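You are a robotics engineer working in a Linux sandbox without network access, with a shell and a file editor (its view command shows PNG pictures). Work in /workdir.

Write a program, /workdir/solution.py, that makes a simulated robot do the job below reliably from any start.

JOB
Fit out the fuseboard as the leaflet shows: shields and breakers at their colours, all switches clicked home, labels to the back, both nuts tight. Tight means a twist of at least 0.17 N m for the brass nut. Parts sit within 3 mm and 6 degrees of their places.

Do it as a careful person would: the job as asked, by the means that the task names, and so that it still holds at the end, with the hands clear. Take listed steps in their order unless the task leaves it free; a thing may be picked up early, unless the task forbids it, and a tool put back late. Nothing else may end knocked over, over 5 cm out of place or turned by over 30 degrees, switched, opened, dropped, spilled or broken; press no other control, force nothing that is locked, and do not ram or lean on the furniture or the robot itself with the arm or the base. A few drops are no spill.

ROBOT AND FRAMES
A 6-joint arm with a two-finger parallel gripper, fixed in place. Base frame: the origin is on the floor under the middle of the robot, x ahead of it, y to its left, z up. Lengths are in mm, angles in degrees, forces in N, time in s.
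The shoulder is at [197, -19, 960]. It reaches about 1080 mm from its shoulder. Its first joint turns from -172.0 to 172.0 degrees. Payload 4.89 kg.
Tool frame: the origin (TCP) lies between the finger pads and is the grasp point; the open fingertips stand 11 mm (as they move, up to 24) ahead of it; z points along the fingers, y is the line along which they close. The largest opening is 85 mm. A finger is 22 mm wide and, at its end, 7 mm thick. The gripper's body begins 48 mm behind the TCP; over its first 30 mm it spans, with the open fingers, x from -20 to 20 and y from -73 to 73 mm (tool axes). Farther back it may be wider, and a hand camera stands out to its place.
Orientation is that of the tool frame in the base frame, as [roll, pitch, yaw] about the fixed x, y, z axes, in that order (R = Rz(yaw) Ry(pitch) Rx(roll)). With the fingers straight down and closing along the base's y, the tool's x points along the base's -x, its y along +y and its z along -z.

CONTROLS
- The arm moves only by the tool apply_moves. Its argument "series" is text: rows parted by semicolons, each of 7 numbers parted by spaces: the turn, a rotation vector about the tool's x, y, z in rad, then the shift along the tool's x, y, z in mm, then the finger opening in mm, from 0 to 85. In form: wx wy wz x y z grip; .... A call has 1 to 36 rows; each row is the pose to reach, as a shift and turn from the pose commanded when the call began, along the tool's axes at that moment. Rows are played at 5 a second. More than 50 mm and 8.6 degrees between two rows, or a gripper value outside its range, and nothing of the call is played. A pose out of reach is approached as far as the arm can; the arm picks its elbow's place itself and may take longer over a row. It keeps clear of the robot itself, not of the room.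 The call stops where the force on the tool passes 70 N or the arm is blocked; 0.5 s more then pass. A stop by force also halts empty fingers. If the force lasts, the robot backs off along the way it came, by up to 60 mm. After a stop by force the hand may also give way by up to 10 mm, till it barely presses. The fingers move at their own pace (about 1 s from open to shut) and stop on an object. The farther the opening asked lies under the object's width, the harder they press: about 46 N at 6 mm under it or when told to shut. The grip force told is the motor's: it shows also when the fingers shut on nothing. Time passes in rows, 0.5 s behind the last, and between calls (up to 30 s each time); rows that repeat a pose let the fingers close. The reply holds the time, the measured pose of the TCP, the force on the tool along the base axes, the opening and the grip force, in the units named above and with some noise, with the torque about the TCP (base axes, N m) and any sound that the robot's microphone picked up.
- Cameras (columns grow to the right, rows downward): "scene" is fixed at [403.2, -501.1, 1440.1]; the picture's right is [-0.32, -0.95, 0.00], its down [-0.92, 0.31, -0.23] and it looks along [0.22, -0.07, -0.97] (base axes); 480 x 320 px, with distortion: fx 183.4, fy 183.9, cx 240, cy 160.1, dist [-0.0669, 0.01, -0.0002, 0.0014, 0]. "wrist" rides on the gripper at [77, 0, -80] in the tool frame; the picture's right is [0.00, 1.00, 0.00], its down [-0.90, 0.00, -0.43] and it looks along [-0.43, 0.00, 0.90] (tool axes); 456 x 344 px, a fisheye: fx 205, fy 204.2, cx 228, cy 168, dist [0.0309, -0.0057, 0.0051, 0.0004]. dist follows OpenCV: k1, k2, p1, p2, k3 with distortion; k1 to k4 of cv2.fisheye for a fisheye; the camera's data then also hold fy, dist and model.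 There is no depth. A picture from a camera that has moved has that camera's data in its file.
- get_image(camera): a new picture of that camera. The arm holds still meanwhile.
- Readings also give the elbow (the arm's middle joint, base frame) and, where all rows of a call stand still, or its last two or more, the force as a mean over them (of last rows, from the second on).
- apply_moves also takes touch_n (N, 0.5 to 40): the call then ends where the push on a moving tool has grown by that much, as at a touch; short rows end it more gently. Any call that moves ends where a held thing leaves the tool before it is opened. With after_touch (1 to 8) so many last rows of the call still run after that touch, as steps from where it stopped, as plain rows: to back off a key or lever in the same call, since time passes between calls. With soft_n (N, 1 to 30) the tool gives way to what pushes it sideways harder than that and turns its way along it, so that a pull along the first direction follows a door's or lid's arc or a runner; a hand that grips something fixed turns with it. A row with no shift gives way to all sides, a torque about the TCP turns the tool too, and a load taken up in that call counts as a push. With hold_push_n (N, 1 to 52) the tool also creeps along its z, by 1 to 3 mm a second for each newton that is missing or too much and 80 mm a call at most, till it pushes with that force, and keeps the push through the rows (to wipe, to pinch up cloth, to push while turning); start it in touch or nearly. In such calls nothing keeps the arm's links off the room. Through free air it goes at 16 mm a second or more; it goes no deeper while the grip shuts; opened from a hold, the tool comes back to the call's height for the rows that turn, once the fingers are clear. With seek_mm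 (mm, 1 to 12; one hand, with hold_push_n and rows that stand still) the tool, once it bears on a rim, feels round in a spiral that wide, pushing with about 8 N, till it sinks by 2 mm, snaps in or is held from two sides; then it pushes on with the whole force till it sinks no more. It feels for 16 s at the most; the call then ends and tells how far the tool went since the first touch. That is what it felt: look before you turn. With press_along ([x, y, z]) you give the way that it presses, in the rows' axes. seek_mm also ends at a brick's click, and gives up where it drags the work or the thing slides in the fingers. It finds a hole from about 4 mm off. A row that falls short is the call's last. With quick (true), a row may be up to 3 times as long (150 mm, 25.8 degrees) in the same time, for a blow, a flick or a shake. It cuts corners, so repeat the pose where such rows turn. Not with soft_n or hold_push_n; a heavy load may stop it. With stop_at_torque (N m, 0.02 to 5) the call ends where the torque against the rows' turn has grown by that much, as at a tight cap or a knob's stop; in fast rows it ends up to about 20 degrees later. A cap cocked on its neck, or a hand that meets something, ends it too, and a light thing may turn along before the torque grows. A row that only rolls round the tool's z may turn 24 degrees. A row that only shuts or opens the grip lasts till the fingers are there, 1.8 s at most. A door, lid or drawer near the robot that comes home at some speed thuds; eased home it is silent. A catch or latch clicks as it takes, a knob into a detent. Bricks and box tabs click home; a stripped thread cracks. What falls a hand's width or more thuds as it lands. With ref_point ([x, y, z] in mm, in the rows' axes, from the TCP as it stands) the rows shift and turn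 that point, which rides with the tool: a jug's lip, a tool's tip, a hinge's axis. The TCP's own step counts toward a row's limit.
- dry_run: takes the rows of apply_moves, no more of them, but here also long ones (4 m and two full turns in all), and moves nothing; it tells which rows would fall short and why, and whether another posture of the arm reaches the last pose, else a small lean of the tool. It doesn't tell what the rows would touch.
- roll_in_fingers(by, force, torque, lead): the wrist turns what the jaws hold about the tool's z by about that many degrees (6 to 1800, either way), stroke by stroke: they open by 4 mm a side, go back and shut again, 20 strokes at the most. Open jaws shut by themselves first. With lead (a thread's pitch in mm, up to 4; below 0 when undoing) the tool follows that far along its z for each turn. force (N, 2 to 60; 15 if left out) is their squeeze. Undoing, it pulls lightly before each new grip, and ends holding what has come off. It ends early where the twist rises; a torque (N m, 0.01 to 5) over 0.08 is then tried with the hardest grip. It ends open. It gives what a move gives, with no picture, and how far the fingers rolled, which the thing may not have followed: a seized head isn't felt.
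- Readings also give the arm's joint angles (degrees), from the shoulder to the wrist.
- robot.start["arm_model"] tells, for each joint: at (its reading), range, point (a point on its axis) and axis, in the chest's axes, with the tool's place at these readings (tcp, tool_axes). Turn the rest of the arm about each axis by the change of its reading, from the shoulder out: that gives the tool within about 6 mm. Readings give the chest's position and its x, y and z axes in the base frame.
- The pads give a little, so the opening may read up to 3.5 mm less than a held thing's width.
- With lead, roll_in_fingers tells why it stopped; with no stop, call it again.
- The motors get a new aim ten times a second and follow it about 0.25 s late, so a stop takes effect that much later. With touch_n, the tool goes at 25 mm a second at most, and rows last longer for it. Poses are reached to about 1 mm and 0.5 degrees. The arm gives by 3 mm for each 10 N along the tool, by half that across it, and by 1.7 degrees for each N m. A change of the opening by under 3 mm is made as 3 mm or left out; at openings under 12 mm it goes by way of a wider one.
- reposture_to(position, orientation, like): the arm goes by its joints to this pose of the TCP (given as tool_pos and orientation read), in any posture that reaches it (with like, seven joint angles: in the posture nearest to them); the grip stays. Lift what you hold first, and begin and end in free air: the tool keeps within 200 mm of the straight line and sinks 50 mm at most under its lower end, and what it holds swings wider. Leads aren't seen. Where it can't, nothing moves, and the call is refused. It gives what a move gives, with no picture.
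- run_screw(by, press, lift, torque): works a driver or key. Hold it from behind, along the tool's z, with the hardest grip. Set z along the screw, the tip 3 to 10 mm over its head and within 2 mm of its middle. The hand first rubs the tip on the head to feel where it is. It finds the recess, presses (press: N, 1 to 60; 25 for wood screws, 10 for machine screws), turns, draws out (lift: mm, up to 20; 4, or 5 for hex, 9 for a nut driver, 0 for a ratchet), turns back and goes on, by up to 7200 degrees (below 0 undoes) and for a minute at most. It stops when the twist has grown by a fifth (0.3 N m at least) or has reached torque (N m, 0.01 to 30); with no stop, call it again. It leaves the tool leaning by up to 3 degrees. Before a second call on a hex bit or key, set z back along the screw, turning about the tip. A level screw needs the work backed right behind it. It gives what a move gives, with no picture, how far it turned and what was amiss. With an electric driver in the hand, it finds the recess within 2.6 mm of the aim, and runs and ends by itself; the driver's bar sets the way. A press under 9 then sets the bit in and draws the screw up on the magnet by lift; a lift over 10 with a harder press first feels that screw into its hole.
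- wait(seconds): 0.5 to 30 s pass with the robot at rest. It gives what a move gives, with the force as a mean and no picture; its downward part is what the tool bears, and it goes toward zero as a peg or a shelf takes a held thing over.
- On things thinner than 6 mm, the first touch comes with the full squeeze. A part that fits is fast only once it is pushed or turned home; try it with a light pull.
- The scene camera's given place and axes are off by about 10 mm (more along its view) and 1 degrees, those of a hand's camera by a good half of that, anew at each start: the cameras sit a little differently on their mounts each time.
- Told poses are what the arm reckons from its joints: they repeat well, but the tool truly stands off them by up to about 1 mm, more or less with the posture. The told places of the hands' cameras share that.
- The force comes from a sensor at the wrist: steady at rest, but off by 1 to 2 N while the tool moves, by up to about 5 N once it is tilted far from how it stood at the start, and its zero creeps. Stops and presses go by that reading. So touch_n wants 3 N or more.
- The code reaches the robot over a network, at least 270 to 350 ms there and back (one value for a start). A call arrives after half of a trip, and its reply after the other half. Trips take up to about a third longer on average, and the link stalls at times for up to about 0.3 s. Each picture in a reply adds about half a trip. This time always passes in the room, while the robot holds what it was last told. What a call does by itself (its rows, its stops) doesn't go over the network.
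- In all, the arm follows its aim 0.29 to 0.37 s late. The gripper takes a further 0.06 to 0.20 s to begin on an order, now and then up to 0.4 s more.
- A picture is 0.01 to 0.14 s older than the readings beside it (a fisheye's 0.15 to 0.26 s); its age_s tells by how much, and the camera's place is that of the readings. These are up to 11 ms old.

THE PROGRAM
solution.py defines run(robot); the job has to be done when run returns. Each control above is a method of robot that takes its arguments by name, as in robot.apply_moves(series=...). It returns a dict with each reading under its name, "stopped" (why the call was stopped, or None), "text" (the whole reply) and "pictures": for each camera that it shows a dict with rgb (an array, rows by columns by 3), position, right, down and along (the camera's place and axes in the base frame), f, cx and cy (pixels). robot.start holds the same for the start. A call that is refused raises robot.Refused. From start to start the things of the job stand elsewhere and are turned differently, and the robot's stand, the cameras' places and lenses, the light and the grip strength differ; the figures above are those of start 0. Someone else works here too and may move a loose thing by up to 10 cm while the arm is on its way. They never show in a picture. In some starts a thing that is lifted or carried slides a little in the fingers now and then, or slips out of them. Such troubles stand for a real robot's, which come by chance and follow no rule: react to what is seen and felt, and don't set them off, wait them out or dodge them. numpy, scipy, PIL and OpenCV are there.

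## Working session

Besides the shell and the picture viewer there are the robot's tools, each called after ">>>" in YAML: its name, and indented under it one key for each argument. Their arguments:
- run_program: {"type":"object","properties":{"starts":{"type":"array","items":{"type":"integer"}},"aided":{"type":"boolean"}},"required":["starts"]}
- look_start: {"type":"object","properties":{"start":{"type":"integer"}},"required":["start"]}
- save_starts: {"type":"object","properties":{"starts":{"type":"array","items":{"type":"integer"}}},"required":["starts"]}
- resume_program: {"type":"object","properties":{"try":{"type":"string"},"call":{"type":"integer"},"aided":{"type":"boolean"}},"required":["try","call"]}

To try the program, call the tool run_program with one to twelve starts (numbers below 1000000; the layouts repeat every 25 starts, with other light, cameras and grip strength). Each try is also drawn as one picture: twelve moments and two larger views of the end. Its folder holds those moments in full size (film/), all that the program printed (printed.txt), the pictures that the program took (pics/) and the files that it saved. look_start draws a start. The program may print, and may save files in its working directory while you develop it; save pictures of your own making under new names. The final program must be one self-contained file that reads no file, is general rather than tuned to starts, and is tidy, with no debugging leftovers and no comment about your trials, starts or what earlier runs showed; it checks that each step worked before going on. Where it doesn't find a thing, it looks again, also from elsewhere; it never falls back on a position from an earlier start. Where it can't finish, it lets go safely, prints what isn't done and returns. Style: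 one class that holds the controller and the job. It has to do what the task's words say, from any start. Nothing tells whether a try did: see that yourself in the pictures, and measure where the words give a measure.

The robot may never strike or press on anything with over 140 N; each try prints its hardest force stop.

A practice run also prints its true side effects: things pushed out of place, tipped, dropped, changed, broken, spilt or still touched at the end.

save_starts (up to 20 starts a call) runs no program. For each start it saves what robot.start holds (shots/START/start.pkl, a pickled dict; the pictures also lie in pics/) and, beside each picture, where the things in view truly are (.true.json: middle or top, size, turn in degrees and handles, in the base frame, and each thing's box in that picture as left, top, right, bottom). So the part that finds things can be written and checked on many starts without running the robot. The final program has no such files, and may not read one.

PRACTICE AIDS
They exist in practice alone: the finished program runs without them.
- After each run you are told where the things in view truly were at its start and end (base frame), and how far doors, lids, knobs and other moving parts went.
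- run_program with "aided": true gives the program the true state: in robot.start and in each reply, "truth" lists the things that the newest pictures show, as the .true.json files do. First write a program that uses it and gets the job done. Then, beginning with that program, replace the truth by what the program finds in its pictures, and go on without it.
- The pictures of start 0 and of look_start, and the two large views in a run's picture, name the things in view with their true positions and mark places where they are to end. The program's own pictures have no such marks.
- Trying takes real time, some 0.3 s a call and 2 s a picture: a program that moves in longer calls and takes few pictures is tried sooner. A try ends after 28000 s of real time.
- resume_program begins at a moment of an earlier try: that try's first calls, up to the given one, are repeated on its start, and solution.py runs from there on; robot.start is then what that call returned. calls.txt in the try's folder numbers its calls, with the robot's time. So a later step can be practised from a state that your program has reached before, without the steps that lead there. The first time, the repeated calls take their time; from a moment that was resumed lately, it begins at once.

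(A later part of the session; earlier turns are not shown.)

```bash
cd /workdir/dev; cat p5_planning.py; cat footer.py build.py dv.py ed.py
```

```text
# --------------------------------------------------------------------------------------- planning

# What the hand has to keep out of besides the job's things: the table top, the neighbours on the
# bench to the left of the tray and behind it, and the leaflet that leans behind the board.
BENCH = np.array([box(900, 600, (-60, TABLE)), box((-515, -426), (3, 115), (TABLE, 12)),
                  box((-700, -515), (-5, 105), (TABLE, 25)), box((-700, -555), (-20, 110), (TABLE, 150)),
                  box((-700, -210), (300, 450), (TABLE, 330))])
LEAFLET_FOOT, LEAFLET = pose(turn('x', -15), (10, 135, TABLE)), box(215, (0, 120), (0, 340))[None]
STANDOFF, MOST_LEAN, AMPLE = 65.0, 62.0, 6.0
HAND_BODY = np.vstack([PALM + (0, 0, 0, 2, 2, 2), CAMERA_CASE + (0, 0, 0, 4, 4, 4)])
OPEN_HAND = np.vstack([finger_boxes(85), HAND_BODY])
HALF_TURNS = pose(turn('z', [[0], [180]]))


def furniture(board):
    return np.vstack([placed(board, np.vstack([FIXED, BENCH])), placed(board @ LEAFLET_FOOT, LEAFLET)])


def separation(a, b):
    """How far apart paired blocks are at the least; below zero where they overlap."""
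    own, theirs = a[:, 6:].reshape(-1, 3, 3), b[:, 6:].reshape(-1, 3, 3)
    across = np.cross(own[:, :, None], theirs[:, None]).reshape(-1, 9, 3)
    axes = np.concatenate([own, theirs, across / np.maximum(norm(across, axis=2, keepdims=True), 1e-3)], 1)
    spans = sum((abs(axes @ frame.swapaxes(1, 2)) @ half[..., None])[..., 0]
                for frame, half in ((own, a[:, 3:6]), (theirs, b[:, 3:6])))
    gaps = abs(axes @ (a[:, :3] - b[:, :3])[..., None])[..., 0] - spans
    return np.where(dot(axes, axes) > 0.9, gaps, -np.inf).max(1)


def room_of(stacks, obstacles, enough=AMPLE):
    """How far each stack of blocks keeps from the obstacles, up to what is enough."""
    blocks = stacks.reshape(-1, 15).astype(np.float32)
    room, radius = np.full(len(blocks), enough, np.float32), norm(blocks[:, 3:6], axis=1) + enough
    for obstacle in obstacles.astype(np.float32):
        outside = np.maximum(abs((blocks[:, :3] - obstacle[:3]) @ obstacle[6:].reshape(3, 3).T) - obstacle[3:6], 0)
        near = np.flatnonzero(np.einsum('ij,ij->i', outside, outside) < radius ** 2)
        if len(near):
            room[near] = np.minimum(room[near], separation(blocks[near], np.broadcast_to(obstacle, (len(near), 15))))
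    return room.reshape(stacks.shape[:2]).min(1)


def hand_room(tools, boxes, obstacles, enough=AMPLE):
    """The room that the hand and the arm have at some tool poses; far below zero where one is out of reach."""
    joints = joints_for(tools)
    reached, room = allowed(joints), np.full(len(tools), -99.0)
    links = arm_chain(joints[reached])[1]
    arm = np.concatenate([links, np.broadcast_to(np.r_[45, 45, 45, EYE.ravel()], links.shape[:2] + (12,))], -1)
    hand = placed(tools[reached], np.broadcast_to(boxes, (len(tools),) + boxes.shape[-2:])[reached])
    room[reached] = room_of(np.concatenate([hand, arm], 1), obstacles, enough)
    return room


def backed_off(tools, mm=STANDOFF):
    return tools @ shift(0, 0, -mm)


def grasp_room(tools, boxes, obstacles, least):
    """The hand's room at grasps and on the way to them."""
    room = hand_room(tools, boxes, obstacles)
    for mm in (STANDOFF / 3, STANDOFF):
        free = room >= least
        room[free] = np.minimum(room[free], hand_room(backed_off(tools[free], mm), boxes[free], obstacles))
    return room


def hold_table(rows):
    """Ways to hold a part: the tool's pose in the part's frame, the width gripped, the opening to
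    come and go with, the boxes that the hand then fills, and how good a hold it is."""
    poses, width, opening, merit = (np.array(column) for column in zip(*rows))
    boxes = {key: np.vstack([finger_boxes(*key), HAND_BODY]) for key in set(zip(width, opening))}
    return Record(pose=poses, width=width, opening=opening, merit=merit,
                  boxes=np.array([boxes[key] for key in zip(width, opening)]))


def seating_holds(width, tips, headings=(0, 180), sides=(0,), spare=(16, 9)):
    """Holds from straight above, with the fingertips at one of some heights on the part."""
    return hold_table([(pose(turn('z', heading) @ FINGERS_DOWN, (0, y, tip + fingertip(width))), width, width + extra,
                        0.1 * extra - rank) for heading, y, (rank, tip), extra
                       in itertools.product(headings, sides, enumerate(tips), spare)])


def free_holds(shape, pinches, least_area):
    """Holds from all round. A pinch is a frame and a box in it that the pads take by its faces along y."""
    pad = np.array([(x, 0, -z) for x in (-9, -4.5, 0, 4.5, 9) for z in range(2, 36, 3)])
    rows = []
    for rank, frame, solid in pinches:
        width, size = 2 * solid[4], norm(solid[[3, 5]])
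        ways = pose(turn('y', np.arange(0, 360, 15)[:, None]), solid[:3])
        slides = pose(EYE, [(x, 0, z) for x in (-7, 0, 7) for z in np.arange(4 - size, size, size / 6)])
        tips = (ways[:, None] @ slides).reshape(-1, 4, 4)
        touch = inside(apply(tips, pad), solid)
        area = 13.5 * touch.sum(1)
        tips, touch, area = tips[area >= least_area], touch[area >= least_area], area[area >= least_area]
        off_centre = norm((apply(tips, pad) * touch[..., None]).sum(1) / touch.sum(1)[:, None] - solid[:3], axis=1)
        merit = np.minimum(area / least_area, 2.5) - off_centre / 8 - rank
        for extra, flip in itertools.product((16, 9), HALF_TURNS):
            tools = backed_off(pose(frame) @ tips @ flip, fingertip(width))
            room = np.minimum(room_of(placed(tools, finger_boxes(width + extra)), placed(pose(), shape.boxes[1:])),
                              room_of(placed(tools, HAND_BODY), placed(pose(), shape.boxes)))
            rows += [(tool, width, width + extra, value + 0.1 * extra) for tool, value in zip(tools[room > 2], merit[room > 2])]
    return hold_table(rows)


def box_pinches(shape):
    """By the ends or the sides of the body; a switch also from its toggle to between its blades."""
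    body = shape.boxes[0]
    pinches = [(0, EYE, body), (0.5, turn('z', 90), body[[0, 1, 2, 4, 3, 5]])]
    if len(shape.boxes) > 1:
        toggle = shape.boxes[1]
        pinches.append((1, turn('x', 90), box(body[3], (body[2] - body[5], toggle[2] + toggle[5]), 12)))
    return pinches


SEATING = {'shield': seating_holds(58, [0]), 'breaker': seating_holds(52, [7.5, 13]), 'main': seating_holds(52, [9, 16]),
           'nut': seating_holds(24.6, [-3.5], range(0, 360, 15)), 'cover': seating_holds(20.3, [-1], sides=(38.85, -38.85), spare=(22, 12))}
HANDLING = {shape.kind: free_holds(shape, box_pinches(shape), area) for shape, area in ((SHIELDS[0], 130), (BREAKER, 170), (MAIN, 220))}
HANDLING['nut'] = free_holds(NUT, [(0, turn('z', a), box(2.2, 12.3, (-6.2, 10.5))) for a in range(0, 180, 20)], 40)
HANDLING['cover'] = SEATING['cover']


def moves_for(part, holds, rests, fixed, others, least):
    """Ways to take a part and put it at one of some rests, best first and one for each rest."""
    obstacles = np.vstack([fixed, others])
    lifted = placed(pose(EYE, np.outer((8, 18, 30), UP)) @ part.pose, part.shape.boxes)
    lowered = placed(pose(EYE, np.outer((4, 20, 40), UP))[:, None] @ rests, part.shape.boxes[:2])
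    rests = rests[room_of(np.hstack(lowered), others) > -1.5]
    if not len(rests) or room_of(lifted, others).min() < least - 4.5:
        return
    picks = part.pose @ holds.pose
    usable = lean(-picks[:, :3, 2]) < MOST_LEAN
    for tried in part.failed:
        mm, degrees = apart(tried, picks)
        usable &= (mm > 5) | (degrees > 20)
    room = np.full(len(picks), -99.0)
    room[usable] = grasp_room(picks[usable], holds.boxes[usable], obstacles, least)
    free = np.flatnonzero(room >= least)
    leaning = lean(-np.einsum('rij,hj->hri', rests[:, :3, :3], holds.pose[free, :3, 2]))
    merit = (holds.merit + 0.6 * room - (lean(-picks[:, :3, 2]) / 35) ** 2)[free, None] - (leaning / 35) ** 2
    merit -= norm(rests[:, :3, 3] - part.pose[:3, 3], axis=1) / 250
    order = np.argsort(-merit, axis=None)
    order, offered = order[leaning.ravel()[order] < MOST_LEAN], set()
    for batch in (order[:300], order[300:2000:5], order[2000::len(order) // 500 + 1]):
        row, rest = np.unravel_index(batch, merit.shape)
        hold = free[row]
        puts = rests[rest] @ holds.pose[hold]
        space, wrist = grasp_room(puts, holds.boxes[hold], obstacles, least), joints_for(puts)[:, 5]
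        swing = abs(wrist - joints_for(picks[hold])[:, 5]) + abs(wrist) / 2
        value = np.where(space >= least, merit[row, rest] + 0.6 * space - swing / 150, -np.inf)
        for k in np.argsort(-value)[:np.isfinite(value).sum()]:
            if rest[k] not in offered:
                offered.add(rest[k])
                yield Record(part=part, rest=rests[rest[k]], hold=holds.pose[hold[k]], width=holds.width[hold[k]],
                             opening=holds.opening[hold[k]], boxes=holds.boxes[hold[k]])


def slots_for(shape):
    """Where a switch stands in a rack or its holder, in the board frame."""
    spots = {'breaker': [(x + dx, y, RACK_TOP) for x, y in RACKS for dx in (-60, 0, 60)], 'main': [(*HOLDER, HOLDER_TOP)]}
    return pose(EYE, np.reshape(spots.get(shape.kind, []), (-1, 3)) + (shape.boxes[0, 5] - shape.boxes[0, 2]) * UP)


def mat_rests(board, part, stances, obstacles):
    """Poses of a part in some stances on a few free spots of the mat."""
    spots = apply(board, [(x, y, 0) for x in range(-330, 331, 12) for y in range(-195, 62, 12)])
    probes = placed(pose(EYE, spots + 20 * UP), box(0, 0, 12)[None])
    room = room_of(probes, obstacles[obstacles[:, 2] + obstacles[:, 5] > board[2, 3] + 2], 70.0)
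    rating = np.where(room > part.shape.boxes[0, 3:].max() + 10, room - norm(spots - part.pose[:3, 3], axis=1) / 30, -np.inf)
    rotations = np.vstack([board[:3, :3] @ turn('z', np.arange(0, 360, 30)[:, None]) @ stance for stance in stances])
    stood = pose(rotations, -corners_of(placed(pose(rotations), part.shape.boxes))[..., 2].min((1, 2))[:, None] * UP)
    rests = (best_of(pose(EYE, spots), rating, 4, 50).reshape(-1, 1, 4, 4) @ stood).reshape(-1, 4, 4)
    return rests[room_of(placed(pose(EYE, 14 * UP) @ rests, part.shape.boxes), obstacles, 12.0) > 8]


def plan(part, homes, board, others, least, steps):
    """The first of so many moves that bring a part to one of its homes; or None."""
    fixed, shape = furniture(board), part.shape
    if steps == 1:
        return next(moves_for(part, SEATING[shape.kind], homes, fixed, others, least), None)
    if steps == 2 and len(slots_for(shape)):
        rests = (board @ slots_for(shape)[:, None] @ HALF_TURNS).reshape(-1, 4, 4)
    elif shape is COVER:
        return None
    else:
        rests = mat_rests(board, part, STANDING if steps == 2 else ON_SIDE, np.vstack([fixed, others]))
    for move in itertools.islice(moves_for(part, HANDLING[shape.kind], rests, fixed, others, least), 6):
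        if homes is None or plan(Record(shape=shape, pose=move.rest, failed=[]), homes, board, others, least, steps - 1):
            move.slotted = steps == 2 and len(slots_for(shape)) > 0
            return move
    return None


def within_reach(T):
    """The pose, drawn in towards the robot as far as the arm needs."""
    inward = (ARM_ROOT - T[:3, 3]) * (1, 1, 0)
    options = pose(EYE, np.linspace(0, 0.25, 26)[:, None] * inward) @ T
    return options[allowed(joints_for(options)).argmax()]


def route(start, goal, boxes, obstacles):
    """Tool poses that rise as far as needed, swing over on a straight track and sink to the goal; or None."""
    best = (-1.0, None)
    for rise in (0, 25, 50, 80, 120, 170, 230):
        top = max(start[2, 3], goal[2, 3]) + rise
        first, last = (within_reach(moved(T, (top - T[2, 3]) * UP)) for T in (start, goal))
        ends = joints_for(np.array([first, last]))
        if np.isnan(ends).any():
            continue
        arc = joint_line(*ends)
        count = max(len(arc), int(norm(last[:3, 3] - first[:3, 3]) / 36) + 1)
        shares = np.arange(1, 2 * count + 1)[:, None] / (2 * count)
        curved = arm_chain(ends[0] + shares * (ends[1] - ends[0]))[0]
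        straight = pose(curved[:, :3, :3], first[:3, 3] + shares * (last[:3, 3] - first[:3, 3]))
        for track in (straight, curved):
            room = hand_room(track, boxes, obstacles, 14.0).min()
            if room > best[0] and abs(np.diff(joints_for(track), axis=0)).max() < 25:
                best = (room, [first] * 2 + list(track[1::2]) + [last, goal])
            if best[0] >= 14:
                return best[1]
    return best[1]


def vantages(board, point, near, obstacles, sides):
    """Tool poses, not far in the joints from a given one, whose camera looks down on a point from some sides."""
    options = np.array([[camera_at(point + turn('z', heading) @ (0.18 * height + ahead, side, height), heading, tilt)
                         for ahead, side in sides] for height in (170, 205, 250, 300) for tilt in (0, 15)
                        for heading in heading_of(board[:3, 0]) + np.arange(0, 360, 30)])
    room = hand_room(options.reshape(-1, 4, 4), OPEN_HAND, obstacles, 15.0).reshape(options.shape[:2]).min(1)
    effort = abs(joints_for(options[:, 0]) - joints_for(near)).max(1) + 5 * lean(-options[:, 0, :3, 2]) + 2 * options[:, 0, 2, 3]
    return list(options[np.where(room > 12, effort, np.inf).argmin()]) if room.max() > 12 else []


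# ---- development wrapper
import time as _time, pickle as _pickle, traceback as _tb, os as _os
_LOG=open('log.txt','w')
_J=[None]
def _log(*a):
    print('%4.0f'%getattr(_J[0],'now',0),*a,file=_LOG,flush=True)
def _bp(T):
    j=_J[0]; s=untwist(inv(j.board)@T); return '(%.1f %.1f %.1f|%.0f %.0f %.0f)'%tuple(s)
def _nm(sh): return sh.kind if sh.kind!='shield' else sh.material+'_sh'
def _wrapf(name,fmt):
    f=globals()[name]
    def g(*a,**k):
        r=f(*a,**k); t=fmt(r,*a,**k)
        if t: _log('   ',name,t)
        return r
    globals()[name]=g
def _cmp(T,r): return 'q%.2f a%.0f %s moved %.1f/%.1f'%(r.quality,r.area,_bp(r.pose),*apart(T,r.pose))
_wrapf('follow',lambda r,views,board,shape,others,T: '%s v%s %s'%(_nm(shape),[v.n for v in views],_cmp(T,r)))
_wrapf('follow_in_hand',lambda r,view,board,shape,others,T: '%s v%d %s tool-d %s'%(_nm(shape),view.n,_cmp(T,r),untwist(inv(view.tool)@r.pose@inv(T)@view.tool).round(1)))
_wrapf('search',lambda r,views,board,shape,others,points,likely,count: count and '%s want %d: '%(_nm(shape),count)+' '.join('q%.2f%s'%(t.quality,_bp(t.pose)) for t in r))
_print=print
class Dev(FuseboardJob):
    npic=0; ncall=0
    def note(s,reply):
        s.now=reply['time']; s.ncall+=1; r=super().note(reply)
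        ex=[l for l in reply['text'].split('\n') if l.startswith(('heard','fingers rolled','the tool went'))]
        if (r or ex) and getattr(s,'board',None) is not None: _log('    call',_bp(s.tool)[:-1].split('|')[0]+')','F',(s.board[:3,:3].T@s.force).round(1),'g',s.gap,(r or '')[:70],*ex)
        return r
    def look(s):
        v=super().look(); s.npic+=1; v.n=s.npic
        _pickle.dump(dict(rgb=v.rgb.astype(np.uint8),told=v.told,camera=v.camera,tool=v.tool,hand=v.hand,lens=v.lens,focal=v.focal,centre=v.centre,grey=s.grey,board=s.board,
            things=[(t.shape.kind,t.shape.material,t.pose) for t in s.things()]),open('v%03d.pkl'%v.n,'wb'))
        return v
    def find_board(s):
        r=super().find_board(); _log('board',untwist(s.board).round(1),untwist(s.correction).round(1)); return r
    def refit_board(s,views):
        b=s.board; super().refit_board(views); _log('    refit',untwist(inv(b)@s.board)[[0,1,5]].round(2))
    def advance(s,place):
        _log('== advance',place.name,'call',s.ncall+s.npic); super().advance(place)
        if place.part: _log('   DONE',place.name,np.round(s.offset(place.part,place),1), '' if place.label is None else (place.part.label/place.part.label.sum()).round(2))
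    def pick(s,move,views):
        _log('  pick',_nm(move.part.shape),_bp(move.part.pose),'w%.0f/%.0f lean %.0f/%.0f'%(move.width,move.opening,lean(-(move.part.pose@move.hold)[:3,2]),lean(-(move.rest@move.hold)[:3,2])),'->',_bp(move.rest))
        try: super().pick(move,views)
        finally: _log('    gap',s.gap)
    def height_over(s,move):
        h=super().height_over(move); _log('    height %.1f F%.1f'%(h,s.force[2])); return h
    def click_home(s,part):
        super().click_home(part); _log('    fast',part.fast)
    def audit(s): _log('== audit'); super().audit()
    def hunt(s): _log('== hunt',s.lost_at is not None); super().hunt()
    def recover(s):
        import sys; _log('!! TROUBLE',sys.exc_info()[1]); return super().recover()
def run(robot):
    t0=_time.time(); j=_J[0]=Dev(robot)
    try:
        if 'prepare_test' in globals(): prepare_test(j)
        j.run()
    except Exception:
        _log(_tb.format_exc()); print(_tb.format_exc()[-600:])
    print('robot %.0f s, real %.0f s, cpu %.0f s, %d calls, %d pics'%(j.now,_time.time()-t0,_time.process_time(),j.ncall,j.npic))
import sys,glob
parts=sorted(glob.glob('/workdir/dev/p[0-9]_*.py'))
src=''.join(open(p).read() for p in parts)
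open('/workdir/dev/prog.py','w').write(src)
if 'final' in sys.argv: open('/workdir/solution.py','w').write(src)
if 'dev' in sys.argv: open('/workdir/solution.py','w').write(src+open('/workdir/dev/footer.py').read())
from prog import *
import prog,pickle,time
from show import sheet
CAL=pickle.load(open('/workdir/data/cal.pkl','rb'))
def load(s):
    d=pickle.load(open('/workdir/data/s%d.pkl'%s,'rb')); B,c=CAL[s]
    V={n:view_of(p,c,85) for n,p in d['views'] if p}
    return B,V,d['truth']
def shape_for(kind,mat): return {'breaker':BREAKER,'main':MAIN,'nut':NUT,'cover':COVER}.get(kind) or SHIELDS[COLOURS.index(mat)]
def overlay(v,things,k=1.5,crop=(0,240,40,416),col=(255,0,255)):
    im=cv2.resize(np.ascontiguousarray(v.rgb[...,::-1]).astype(np.uint8),None,fx=k,fy=k,interpolation=cv2.INTER_CUBIC)
    for t in things:
        m=match_edges(v,t.pose,t.shape,blocks_of([]),2)
        if m:
            for p in project(v,apply(t.pose,m.points)): cv2.circle(im,tuple(((p+.5)*k-.5).round().astype(int)),1 if k>1.9 else 0,col,-1)
    return np.ascontiguousarray(im[int(crop[0]*k):int(crop[1]*k),int(crop[2]*k):int(crop[3]*k)][::-1,::-1])
def lv(run,n,prep=True):
    d=Record(**pickle.load(open('/workdir/runs/%s/v%03d.pkl'%(run,n),'rb'))); d.rgb=d.rgb.astype(np.float32); d.n=n
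    d.parts=[Record(shape=shape_for(k,m),pose=T) for k,m,T in d.things]
    if prep and d.board is not None: prepare(d,d.board,d.grey)
    return d
def held(v): return min(v.parts,key=lambda p:norm(p.pose[:3,3]-v.tool[:3,3]))
def zoom(v,things,centre,r=60,k=4,cols=((255,0,255),(0,255,255),(0,0,255)),txt=None):
    c=project(v,centre).round().astype(int)
    im=cv2.getRectSubPix(np.ascontiguousarray(v.rgb[...,::-1]).astype(np.uint8),(2*r+1,2*r+1),(float(c[0]),float(c[1])))
    im=cv2.resize(im,None,fx=k,fy=k,interpolation=cv2.INTER_CUBIC)
    for t,col in zip(things,list(cols)*9):
        m=match_edges(v,t.pose,t.shape,blocks_of([]),2)
        if m:
            for p in project(v,apply(t.pose,m.points)): cv2.circle(im,tuple(((p-c+r+.5)*k-.5).round().astype(int)),1,col,-1)
    im=np.ascontiguousarray(im[::-1,::-1]); cv2.putText(im,txt or str(v.n),(5,20),0,.6,(0,255,0),2); return im
def sub(f,a,b):
    s=open(f).read(); assert s.count(a)==1,(f,a,s.count(a)); open(f,'w').write(s.replace(a,b))
def between(f,a,b,new):
    s=open(f).read(); i=s.index(a); j=s.index(b,i+1) if b else len(s); open(f,'w').write(s[:i]+new+s[j:])
```

```bash
cd /workdir/dev; sed -n 1,290p p6_job.py
```

```text
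# -------------------------------------------------------------------------------------------- job

CALIBRATION_VIEWS = (((-70, -70, 260), -90, 0), ((0, -190, 210), -90, 30), ((60, -40, 240), 0, 0), ((170, -40, 200), 0, 25),
                     ((70, -70, 260), -90, 0), ((-60, -40, 240), 180, 0), ((-170, -40, 200), 180, 25))
OVER_BOARD = ((-110, -50), (0, -70), (110, -50))
OVER_TRAY = ((-210, -20), (-340, 0), (-440, -60), (-330, -130), (-440, -200), (-310, -250), (-200, -150), (-130, -250),
             (0, -200), (130, -260), (260, -270), (390, -250), (380, -130), (250, -150), (320, -50), (180, -70))
SEARCH_POINTS = np.array([(x, y, z) for x in range(-520, 400, 8) for y in range(-256, 230, 8) for z in (5, 20, 35, 50, 70, 100)
                          if (y < 140 or x < -200) and (z < 60 or abs(x) < 170 and abs(y) < 70)])
SHIELD_SEAT, BREAKER_SEAT, MAIN_SEAT, COVER_SEAT, NUT_SEAT, COVER_RELEASE = 42.0, 59.3, 57.0, 55.3, 71.8, 87.8
# How far above its seat a part stands when it begins to go in.
ENTRY = {'shield': 5.0, 'breaker': 23.5, 'main': 14.0, 'cover': 12.0, 'nut': 11.4}
NUT_TORQUE, ATTEMPTS, SEEN = 0.25, 18, 0.48


class Trouble(Exception):
    """A step went wrong; the job can go on after a new look."""


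def places_to_fill():
    """The leaflet's steps in order, each with the poses in the board frame at which its part is home."""
    def place(name, shape, x, z, headings, label=None):
        return Record(name=name, shape=shape, homes=pose(turn('z', np.c_[headings]), (x, 0, z)), label=label, part=None)

    return ([place(f'{COLOURS[k]} shield', SHIELDS[k], x, SHIELD_SEAT, [0, 180]) for k, x in enumerate(POCKETS)]
            + [place(f'{COLOURS[k]} breaker', BREAKER, x, BREAKER_SEAT, [0], k) for k, x in enumerate(POCKETS)]
            + [place('main switch', MAIN, MAIN_POCKET, MAIN_SEAT, [0]), place('cover frame', COVER, 0, COVER_SEAT, [0, 180])]
            + [place(f'{side} nut', NUT, x, NUT_SEAT, np.arange(0, 360, 15)) for side, x in (('left', -STUD), ('right', STUD))])


def likely_poses(shape):
    """Groups of poses, in the board frame, to try before a search by colour."""
    if shape is COVER:
        return [np.array([pose(turn('z', heading), (x, y, z)) for x in range(-120, 121, 15) for y in rows
                          for heading in range(-32, 33, 4)])
                for rows, z in ((range(-250, -109, 7), 6), (range(-130, 61, 10), 50), (range(-40, 41, 10), 90))]
    return [slot @ pose(turn('z', np.arange(0, 360, 15)[:, None, None].repeat(5, 1).reshape(-1, 1)),
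                        np.tile(np.vstack([np.zeros(3), 10 * spokes(4)]), (24, 1))) for slot in slots_for(shape)]


class FuseboardJob:
    """Drives the robot, keeps track of the parts and fits them one by one."""

    def __init__(self, robot):
        self.robot = robot
        self.clicks = 0
        self.note(robot.start)
        self.aim, self.grip = self.tool, 85.0
        self.correction, self.board, self.grey = pose(), None, None
        self.places, self.loose, self.held = places_to_fill(), [], None
        self.lost_at, self.surveys = None, 0

    # ------------------------------------------------------------------------------------- moving

    def note(self, reply):
        self.tool = pose(turn('xyz', reply['orientation']), reply['tool_pos'])
        self.gap, self.force = reply['finger_gap'], np.array(reply.get('mean force', reply['contact_force']))
        self.clicks += any(row.startswith('heard') and ('snap' in row or 'click' in row) for row in reply['text'].split('\n'))
        return reply['stopped'] or ('out of reach' if 'out of reach' in reply['text'] else None)

    def play(self, poses, **options):
        """Move through tool poses. Tells why the robot stopped short, if it did."""
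        rows = [row for a, b in zip([self.aim] + list(poses), poses) for row in line(a, b, 45, 8.2)]
        for first in range(0, len(rows), 36):
            steps = untwist(inv(self.aim) @ np.array(rows[first:first + 36]))
            series = '; '.join(' '.join(f'{v:.5f}' for v in (*np.radians(step[3:]), *step[:3], self.grip)) for step in steps)
            stopped = self.note(self.robot.apply_moves(series=series, **options))
            self.aim = self.tool if stopped else rows[first:first + 36][-1]
            if stopped:
                return stopped
        return None

    def glide(self, poses):
        """Move through free air, where the measured pose also keeps the commanded one true."""
        stopped = self.play(list(poses) + [poses[-1]])
        if stopped:
            raise Trouble(stopped)
        mm, degrees = apart(self.aim, self.tool)
        self.aim = self.aim @ twist((1 if mm > 2.5 or degrees > 1.5 else 0.3) * untwist(inv(self.aim) @ self.tool))

    def feel(self, goal, force, slow=0.0):
        """Move straight to a pose, the last stretch slowly, until a touch. Tells whether there was one."""
        start, way = self.aim, goal[:3, 3] - self.aim[:3, 3]
        direction = way / (norm(way) + 1e-9)
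        brake = moved(goal, -min(slow, norm(way)) * direction)
        stopped = self.play(line(start, brake, 5, 2) + line(brake, goal, 1.5) + [goal], touch_n=force)
        if stopped and "row's line" in stopped:
            self.aim = moved(goal, dot(self.tool[:3, 3] - goal[:3, 3], direction) * direction)
        return bool(stopped)

    def seek(self, force, width):
        """Press down and feel round for the hole."""
        down = [float(v) for v in -self.aim[2, :3]]
        self.play([self.aim] * 3, hold_push_n=force, seek_mm=width, press_along=down)
        self.aim = self.tool

        self.grip = min(opening, 85.0)
        self.play([self.aim])

    def travel(self, goal):
        """Go to a pose, high enough to pass over everything."""
        boxes = np.vstack([finger_boxes(min(self.grip, self.gap), max(self.grip, self.gap)), HAND_BODY])
        if self.held:
            corners = corners_of(placed(inv(self.held.hold), self.held.part.shape.boxes)).reshape(-1, 3)
            boxes = np.vstack([boxes, box(*zip(corners.min(0), corners.max(0)))])
        others = self.things(self.held and self.held.part)
        path = route(self.aim, goal, boxes, np.vstack([furniture(self.board), blocks_of(others)]))
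        if path is None:
            raise Trouble('no clear way for the arm')
        self.glide(path)

    def swing(self, goal):
        """Go to a pose high over the bench by the joints' straight way."""
        self.glide(joint_line(joints_for(self.aim), joints_for(within_reach(goal))))

    # ------------------------------------------------------------------------------------- seeing

    def look(self):
        view = view_of(self.robot.get_image(camera='wrist')['pictures']['wrist'], self.correction, self.gap)
        if self.board is not None:
            self.grey = prepare(view, self.board, self.grey).grey
        return view

    def find_board(self):
        """Look round for the board and calibrate the camera on it. Gives two views over it."""
        first = np.clip(heading_of(self.tool[:3, 3] - ARM_ROOT), -80, 45)
        for bearing in (first, -60, -85, -30, 0, 35, -70, -45):
            seen = []
            for side in (0, 70):
                self.swing(pose(turn('z', bearing), ARM_ROOT) @ camera_at((440, side, 220), 180, 15))
                seen.append(spot_board(self.look()))
                if seen[-1] is None:
                    break
            if seen[-1] is None or apart(*seen)[0] > 40:
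                continue
            views = []
            for place in CALIBRATION_VIEWS:
                self.swing(level(seen[0]) @ camera_at(*place))
                views.append(self.look())
            sightings = [(view, spot_board(view)) for view in views]
            sightings = [(view, T) for view, T in sightings if T is not None and apart(T, seen[0])[0] < 70]
            if len(sightings) < 3:
                continue
            board, correction = rough_calibration(sightings)
            for view in views:
                view.camera = view.told @ correction
            board, correction, share = calibrate(views, board, correction, (5, 4, 3, 2, 2, 2))
            if share > 0.75:
                self.board, self.correction = board, correction
                self.grey = prepare(views[0], board, None).grey
                return [views[0], prepare(views[4], board, self.grey)]
        raise Trouble('the board is not to be seen')

    def refit_board(self, views):
        """The tray lies loose on the bench: keep the board's pose up to date."""
        board, share = fit_edges(views, self.board, BOARD, blocks_of(self.things()), (4, 3, 2, 1.5, 1.5),
                                 (1, 1, 0.01, 0.002, 0.002, 0.3))
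        if share > 0.45:
            for place in self.places:
                if place.part:
                    place.part.pose = board @ inv(self.board) @ place.part.pose
            self.board = board

    def things(self, *left_out):
        fitted = [place.part for place in self.places if place.part]
        return [thing for thing in self.loose + fitted if not any(thing is other for other in left_out)]

    def survey(self, spots):
        """Views from above some spots of the tray."""
        views, self.grip = [], 85.0
        for x, y in spots:
            self.travel(within_reach(self.board @ camera_at((x, y, 220), -90)))
            views.append(self.look())
        return views

    def track(self, part, views):
        """Bring a part's pose up to date. Tells whether the views show it."""
        found = follow(views, self.board, part.shape, self.things(part), part.pose)
        if found.quality > SEEN:
            part.pose = found.pose
            if part.shape is BREAKER:
                part.label = 0.3 * part.label + label_of(views, part, self.things(part))
        return found.quality > SEEN

    def forget(self, part):
        self.loose, self.lost_at = [thing for thing in self.loose if thing is not part], part.pose[:3, 3]

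    def take_stock(self, views, points):
        """Check on the loose parts that the views cover, and search them for those that are missing."""
        for part in list(self.loose):
            near = [view for view in nearest_views(views, part.pose[:3, 3], 4) if apart(view.camera, part.pose)[0] < 300]
            if len(near) > 1 and not self.track(part, near):
                self.forget(part)
        for shape in (COVER, BREAKER, MAIN, *SHIELDS, NUT):
            missing = sum(place.shape is shape for place in self.places) - sum(thing.shape is shape for thing in self.things())
            likely = [self.board @ poses for poses in likely_poses(shape)] if missing else []
            for part in search(views, self.board, shape, self.things(), points, likely, missing):
                part.failed, part.fast = [], False
                part.label = label_of(views, part, self.things()) if shape is BREAKER else None
                self.loose.append(part)

    def hunt(self):
        """Look for missing parts where one was last seen, or else all over the tray from new spots."""
        points = apply(self.board, SEARCH_POINTS)
        if self.lost_at is not None:
            middle = np.clip(apply(inv(self.board), self.lost_at)[:2], (-400, -170), (320, 60))
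            spots, points = middle + (0, -45) + 85 * spokes(5)[:, :2], points[norm((points - self.lost_at)[:, :2], axis=1) < 170]
        else:
            self.surveys += 1
            spots = OVER_BOARD + OVER_TRAY + 35 * spokes(5)[2 * self.surveys % 5, :2]
        self.take_stock(self.survey(spots), points)
        self.lost_at = None

    def part_for(self, place):
        """The loose part that is meant for a place, if it is known."""
        home = self.board @ place.homes[0]
        parts = sorted((part for part in self.loose if part.shape is place.shape), key=lambda part: apart(home, part.pose)[0])
        if place.label is None or not parts:
            return parts[0] if parts else None
        labels = [other.label for other in self.places if other.label is not None and not other.part]
        shares = np.array([part.label[labels] / (part.label.sum() + 0.5) for part in parts])
        return next((parts[row] for row, column in zip(*linear_sum_assignment(shares, maximize=True))
                     if labels[column] == place.label), None)

    def inspect(self, part):
        """Look at a part and its neighbours closely, from two sides."""
        views, self.grip = [], 85.0
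        obstacles = np.vstack([furniture(self.board), blocks_of(self.things())])
        sides = [(25, -110), (25, 110)] if part.shape is COVER else [(12, -55), (-12, 55)]
        for vantage in vantages(self.board, part.pose[:3, 3], self.aim, obstacles, sides):
            self.travel(vantage)
            views.append(self.look())
        if not views or not self.track(part, views):
            self.forget(part)
            raise Trouble(f'a {part.shape.kind} is not where it was')
        for other in self.loose:
            if other is not part and apart(other.pose, part.pose)[0] < 90 and not self.track(other, views):
                self.forget(other)
        return views

    def audit(self):
        """Look over the fitted parts, and take up again any that does not show in its place."""
        views = self.survey(OVER_BOARD)
        self.refit_board(views)
        for place, above in itertools.zip_longest(self.places, self.places[6:12]):
            part = place.part
            if part and not (above and above.part) and not (self.track(part, views) and self.at_home(part, place)):
                place.part = None
                self.loose.append(part)

    def offset(self, part, place):
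        """How far a part is from its nearest home: sideways, upwards and by its turn."""
        steps = untwist(inv(self.board @ place.homes) @ part.pose)
        step = steps[norm(steps[:, 3:], axis=1).argmin()]
        return norm(step[:2]), step[2], lean(part.pose[:3, 2]) if part.shape is NUT else norm(step[3:])

    def at_home(self, part, place):
        sideways, height, degrees = self.offset(part, place)
        return sideways < 2.8 and abs(height) < 2.8 and degrees < (12 if part.shape is NUT else 5.5)

    def engaged(self, part, place):
        """Whether a switch or nut is on its way home already, and only wants pressing or turning."""
        sideways, height, degrees = self.offset(part, place)
        return part.shape.kind in ('breaker', 'main', 'nut') and sideways < 3.5 and -4 < height < 9 and degrees < 14

    # ----------------------------------------------------------------------------------- handling

    def move_for(self, part, homes, least, ignored=None):
        others = blocks_of(self.things(part, ignored))
        for steps in (2, 3) if homes is None else (1, 2, 3):
            move = plan(part, homes, self.board, others, least, steps)
            if move:
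                move.seats = steps == 1
                return move
        return None

    def next_move(self, part, place):
        """The next move towards getting a part to its place, which may be to clear another out of the way."""
        homes = self.board @ shift(0, 0, COVER_RELEASE - COVER_SEAT if part.shape is COVER else 0) @ place.homes
        nearness = [min(apart(part.pose, other.pose)[0], apart(homes[0], other.pose)[0]) for other in self.loose]
        neighbours = [self.loose[k] for k in np.argsort(nearness)
                      if self.loose[k] is not part and nearness[k] < 100 + part.shape.boxes[0, 3]]
        for least in (1.2, 0.0, -1.5):
            move = self.move_for(part, homes, least)
            for other in neighbours:
                move = move or self.move_for(part, homes, least, other) and self.move_for(other, None, least)
            if move:
```

```bash
cd /workdir/dev; sed -n 290,560p p6_job.py
```

```text
            if move:
                return move
        part.failed = []
        for other in neighbours:
            move = self.move_for(other, None, 0.0)
            if move:
                return move
        self.forget(part)
        raise Trouble(f'no grasp for the {place.name}')

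    def pick(self, move, views):
        """Close the fingers on a part, after a last look that it is still there."""
        part, before = move.part, move.part.pose
        self.grip = move.opening
        self.travel(backed_off(part.pose @ move.hold))
        views = views + [self.look()]
        others = self.things(part)
        last = follow(views[-1:], self.board, part.shape, others, part.pose)
        middles = project(views[-1], np.array([last.pose[:3, 3], before[:3, 3]]))
        if last.quality < SEEN - 0.1 or norm(middles[0] - middles[1]) > 4:
            raise Trouble(f'a {part.shape.kind} has moved')
        solid = np.vstack([placed(self.board, FIXED), blocks_of(others)])
        part.pose = fit_edges(views, part.pose, part.shape, solid, (2, 1.5, 1.5), (2, 2, 2, 1, 1, 1))[0]
        grasp = part.pose @ move.hold
        self.glide([backed_off(grasp, STANDOFF - 10)])
        self.feel(grasp, 5, 4)
        if apart(self.tool, grasp)[0] < 4:
            self.set_grip(0)
            if move.width - (10 if abs(move.hold[2, 1]) > 0.9 else 3.5) < self.gap < move.width + 3:
                self.held = move
                return
        part.failed.append(grasp)
        self.let_go(move.opening)
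        raise Trouble(f'the grasp on a {part.shape.kind} failed')

    def let_go(self, opening):
        """Open the fingers and draw the hand back."""
        self.set_grip(opening)
        self.held = None
        self.glide([backed_off(self.aim, 15), backed_off(self.aim, 50)])

    def still_held(self):
        move = self.held
        move.part.pose = self.tool @ inv(move.hold)
        if self.gap < min(move.width - 11, 0.6 * move.width):
            raise Trouble(f'a {move.part.shape.kind} slipped out of the fingers')

    def bring_over(self, move, height):
        """Carry the held part over its rest, see how it sits in the fingers, and line it up."""
        part = move.part
        for _ in range(3):
            self.travel(moved(move.rest, height * UP) @ move.hold)
            self.still_held()
            view = self.look()
            found = follow_in_hand(view, self.board, part.shape, self.things(part), view.tool @ inv(move.hold))
            if found.quality < SEEN - 0.1:
                raise Trouble(f'a {part.shape.kind} sits badly in the fingers')
            mm, degrees = apart(view.tool @ inv(move.hold), found.pose)
            part.pose, move.hold = found.pose, inv(found.pose) @ view.tool
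            if move.seats:
                rest = inv(self.board) @ move.rest
                self.refit_board([view])
                move.rest = self.board @ rest
            if mm < 4 and degrees < 5:
                break
        obstacles = np.vstack([furniture(self.board), blocks_of(self.things(part))])
        if hand_room((move.rest @ move.hold)[None], move.boxes, obstacles)[0] < -2.5:
            raise Trouble(f'a {part.shape.kind} has shifted too far in the fingers')
        self.glide([moved(move.rest, (height - 8) * UP) @ move.hold])

    def height_over(self, move):
        """How far the held part is above its rest."""
        self.still_held()
        return move.part.pose[2, 3] - move.rest[2, 3]

    def lower(self, move, entry, short=0.0):
        """Lower the held part until it bears, feeling for the hole if it stops on a rim.
        It should get to within a short way of its rest."""
        for _ in range(3):
            self.bring_over(move, entry + 24)
            self.feel(moved(move.rest, (short - 2) * UP) @ move.hold, 4, entry + 5 - short)
            if entry and short + 2.8 < self.height_over(move) < entry + 4:
                self.seek(8, 4)
            if self.height_over(move) < short + 2.8:
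                return
            self.feel(moved(self.aim, 12 * UP), 25)
        raise Trouble(f'a {move.part.shape.kind} does not go down')

    def set_down(self):
        """Put the held part down on a free spot of the mat, as it hangs in the fingers."""
        move = self.held
        obstacles = np.vstack([furniture(self.board), blocks_of(self.things(move.part))])
        if move.part.shape is COVER:
            rests = self.board @ pose(turn('z', [[0], [180]]), (0, -161, 6))
        else:
            rests = mat_rests(self.board, move.part, [self.board[:3, :3].T @ move.part.pose[:3, :3]], obstacles)
        tools = rests @ move.hold
        room = hand_room(pose(EYE, 15 * UP) @ tools, move.boxes, obstacles, 12.0) - apart(self.aim, tools)[1] / 30
        goal = tools[room.argmax()] if len(tools) else self.aim
        self.travel(moved(goal, 40 * UP))
        self.feel(moved(goal, -15 * UP), 4, 35)
        self.still_held()
        self.let_go(self.gap + 14)

    def click_home(self, part):
        """Press a switch down until it clicks: by its ends, and if the pads slip, with a fingertip."""
        clicks, start = self.clicks, self.aim
        for depth in range(8, 29, 4):
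            goal = moved(start, -depth * UP)
            if self.play(line(self.aim, goal, 2) + [goal] * 2) or self.clicks > clicks or self.force[2] > 36:
                break
        self.glide([moved(self.aim, (self.tool[2, 3] - self.aim[2, 3]) * UP)])
        part.fast = self.clicks > clicks
        if not part.fast:
            resting = self.force[2]
            self.play([moved(self.aim, 2.5 * UP)] * 4)
            part.fast = self.force[2] < min(resting, 0) - 3.5
            self.play([moved(self.aim, -2.5 * UP)] * 2)
        self.let_go(self.held.opening)
        if not part.fast:
            body = part.shape.boxes[0]
            self.touch_with_tips(apply(part.pose, (0, 7, body[2] + body[5])))
            for force in (40, 52):
                if self.clicks == clicks:
                    self.play([self.aim] * 10, hold_push_n=force)
            self.aim, part.fast = self.tool, self.clicks > clicks
            self.glide([moved(self.aim, 50 * UP)])

    def touch_with_tips(self, point):
        """Bring the shut fingertips down on a point."""
        headings = heading_of(self.board[:3, 0]) + np.c_[[0, 180]]
        tools = pose(turn('z', headings) @ FINGERS_DOWN, point + fingertip(0) * UP)
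        tool = tools[np.nan_to_num(abs(joints_for(tools)[:, 5]), nan=999).argmin()]
        self.grip = 0.0
        self.travel(moved(tool, 25 * UP))
        if not self.feel(moved(tool, -8 * UP), 4, 14):
            self.glide([moved(tool, 30 * UP)])
            raise Trouble('the fingertips met nothing')

    def tighten(self, part):
        """Run a nut down its stud until it is tight."""
        self.seek(6, 3)
        for _ in range(3):
            stopped = self.note(self.robot.roll_in_fingers(by=1800, force=15, torque=NUT_TORQUE, lead=1.0))
            self.aim = self.tool
            if stopped:
                part.fast = 'twist' in stopped
                break
        self.let_go(self.held.opening)

    def ease_cover(self, cover):
        """A cover that hangs on top of a stud is rubbed about with the fingertips until it drops."""
        ends = apply(cover.pose, [(x, 0, 6) for x in (-135, 135)])
        self.touch_with_tips(ends[ends[:, 2].argmax()])
        self.seek(5, 5)
        self.glide([moved(self.aim, 60 * UP)])

    def fasten(self, move, place):
        part = move.part
        part.pose = self.board @ place.homes[apart(self.board @ place.homes, move.rest)[1].argmin()]
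        if part.shape is NUT:
            self.tighten(part)
        elif part.shape in (BREAKER, MAIN):
            self.click_home(part)
        else:
            self.let_go(move.width + 7)

    def carry_out(self, move, place):
        """Lift the held part and put it where the move says."""
        part, kind = move.part, move.part.shape.kind
        if self.feel(moved(self.aim, (14 + ENTRY[kind]) * UP), 18) and self.gap > move.width / 2:
            part.failed.append(part.pose @ move.hold)
            self.let_go(move.opening)
            raise Trouble(f'a {kind} is stuck')
        self.still_held()
        part.failed, part.fast = [], False
        if move.seats:
            self.lower(move, ENTRY[kind], {'nut': 5.4, 'breaker': 1.5, 'main': 1.5, 'cover': 2.0}.get(kind, 0.0))
            self.fasten(move, place)
        else:
            self.lower(move, ENTRY[kind] if move.slotted else 0.0)
            self.let_go(move.opening)

    # -------------------------------------------------------------------------------------- the job

    def advance(self, place):
        """Look at a place's part, and either see it home or take it one move nearer."""
        part = self.part_for(place)
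        if part is None:
            return self.hunt()
        views = self.inspect(part)
        if part is not self.part_for(place):
            return None
        sideways, height, _ = self.offset(part, place)
        if self.at_home(part, place) and (part.fast or part.shape.kind in ('shield', 'cover')):
            self.loose, place.part = [thing for thing in self.loose if thing is not part], part
        elif part.shape is COVER and sideways < 6 and 0 < height < 30:
            self.ease_cover(part)
        elif self.engaged(part, place):
            homes = self.board @ shift(0, 0, height) @ place.homes
            part.pose = homes[apart(homes, part.pose)[1].argmin()]
            move = plan(part, part.pose[None], self.board, blocks_of(self.things(part)), -1.5, 1)
            if move is None:
                raise Trouble(f'no grasp for the {place.name}')
            self.pick(move, views)
            self.feel(moved(self.aim, -(height + 1) * UP), 4, 10)
            self.fasten(move, place)
        else:
            move = self.next_move(part, place)
            if move.part is not part:
                views = self.inspect(move.part)
                move = self.move_for(move.part, None, 1.2) or self.move_for(move.part, None, -1.5)
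            if move:
                self.pick(move, views)
                self.carry_out(move, place)
        return None

    def recover(self):
        """After trouble: get the hand free and empty."""
        self.play([moved(self.aim, 15 * UP)] * 3, touch_n=20)
        if self.held:
            part = self.held.part
            try:
                self.still_held()
                self.set_down()
            except Trouble:
                self.forget(part)
                self.held, self.grip = None, 85.0
                self.play([moved(self.aim, 30 * UP)] * 2)
                return True
        return False

    def work(self):
        views = self.find_board()
        self.take_stock(views + self.survey(OVER_TRAY), apply(self.board, SEARCH_POINTS))
        attempts, audit_due = {place.name: 0 for place in self.places}, False
        while True:
            place = next((place for place in self.places if not place.part), None)
            if place is None and not audit_due:
                return
            try:
                if audit_due:
                    audit_due = False
                    self.audit()
                    continue
                attempts[place.name] += 1
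                if attempts[place.name] > ATTEMPTS:
                    return
                self.advance(place)
                audit_due = bool(place.part) and place.name in ('white shield', 'main switch', 'right nut')
            except (Trouble, self.robot.Refused) as trouble:
                print(f'Trouble: {trouble}')
                audit_due = self.recover()

    def run(self):
        try:
            self.work()
            self.grip = 85.0
            self.travel(within_reach(self.board @ camera_at((0, -200, 300), -90)))
        except (Trouble, self.robot.Refused) as trouble:
            print(f'Trouble: {trouble}')
        undone = [place.name for place in self.places if not place.part]
        print('Not done: ' + ', '.join(undone) if undone else 'The fuseboard is fitted out.')


def run(robot):
    FuseboardJob(robot).run()
```

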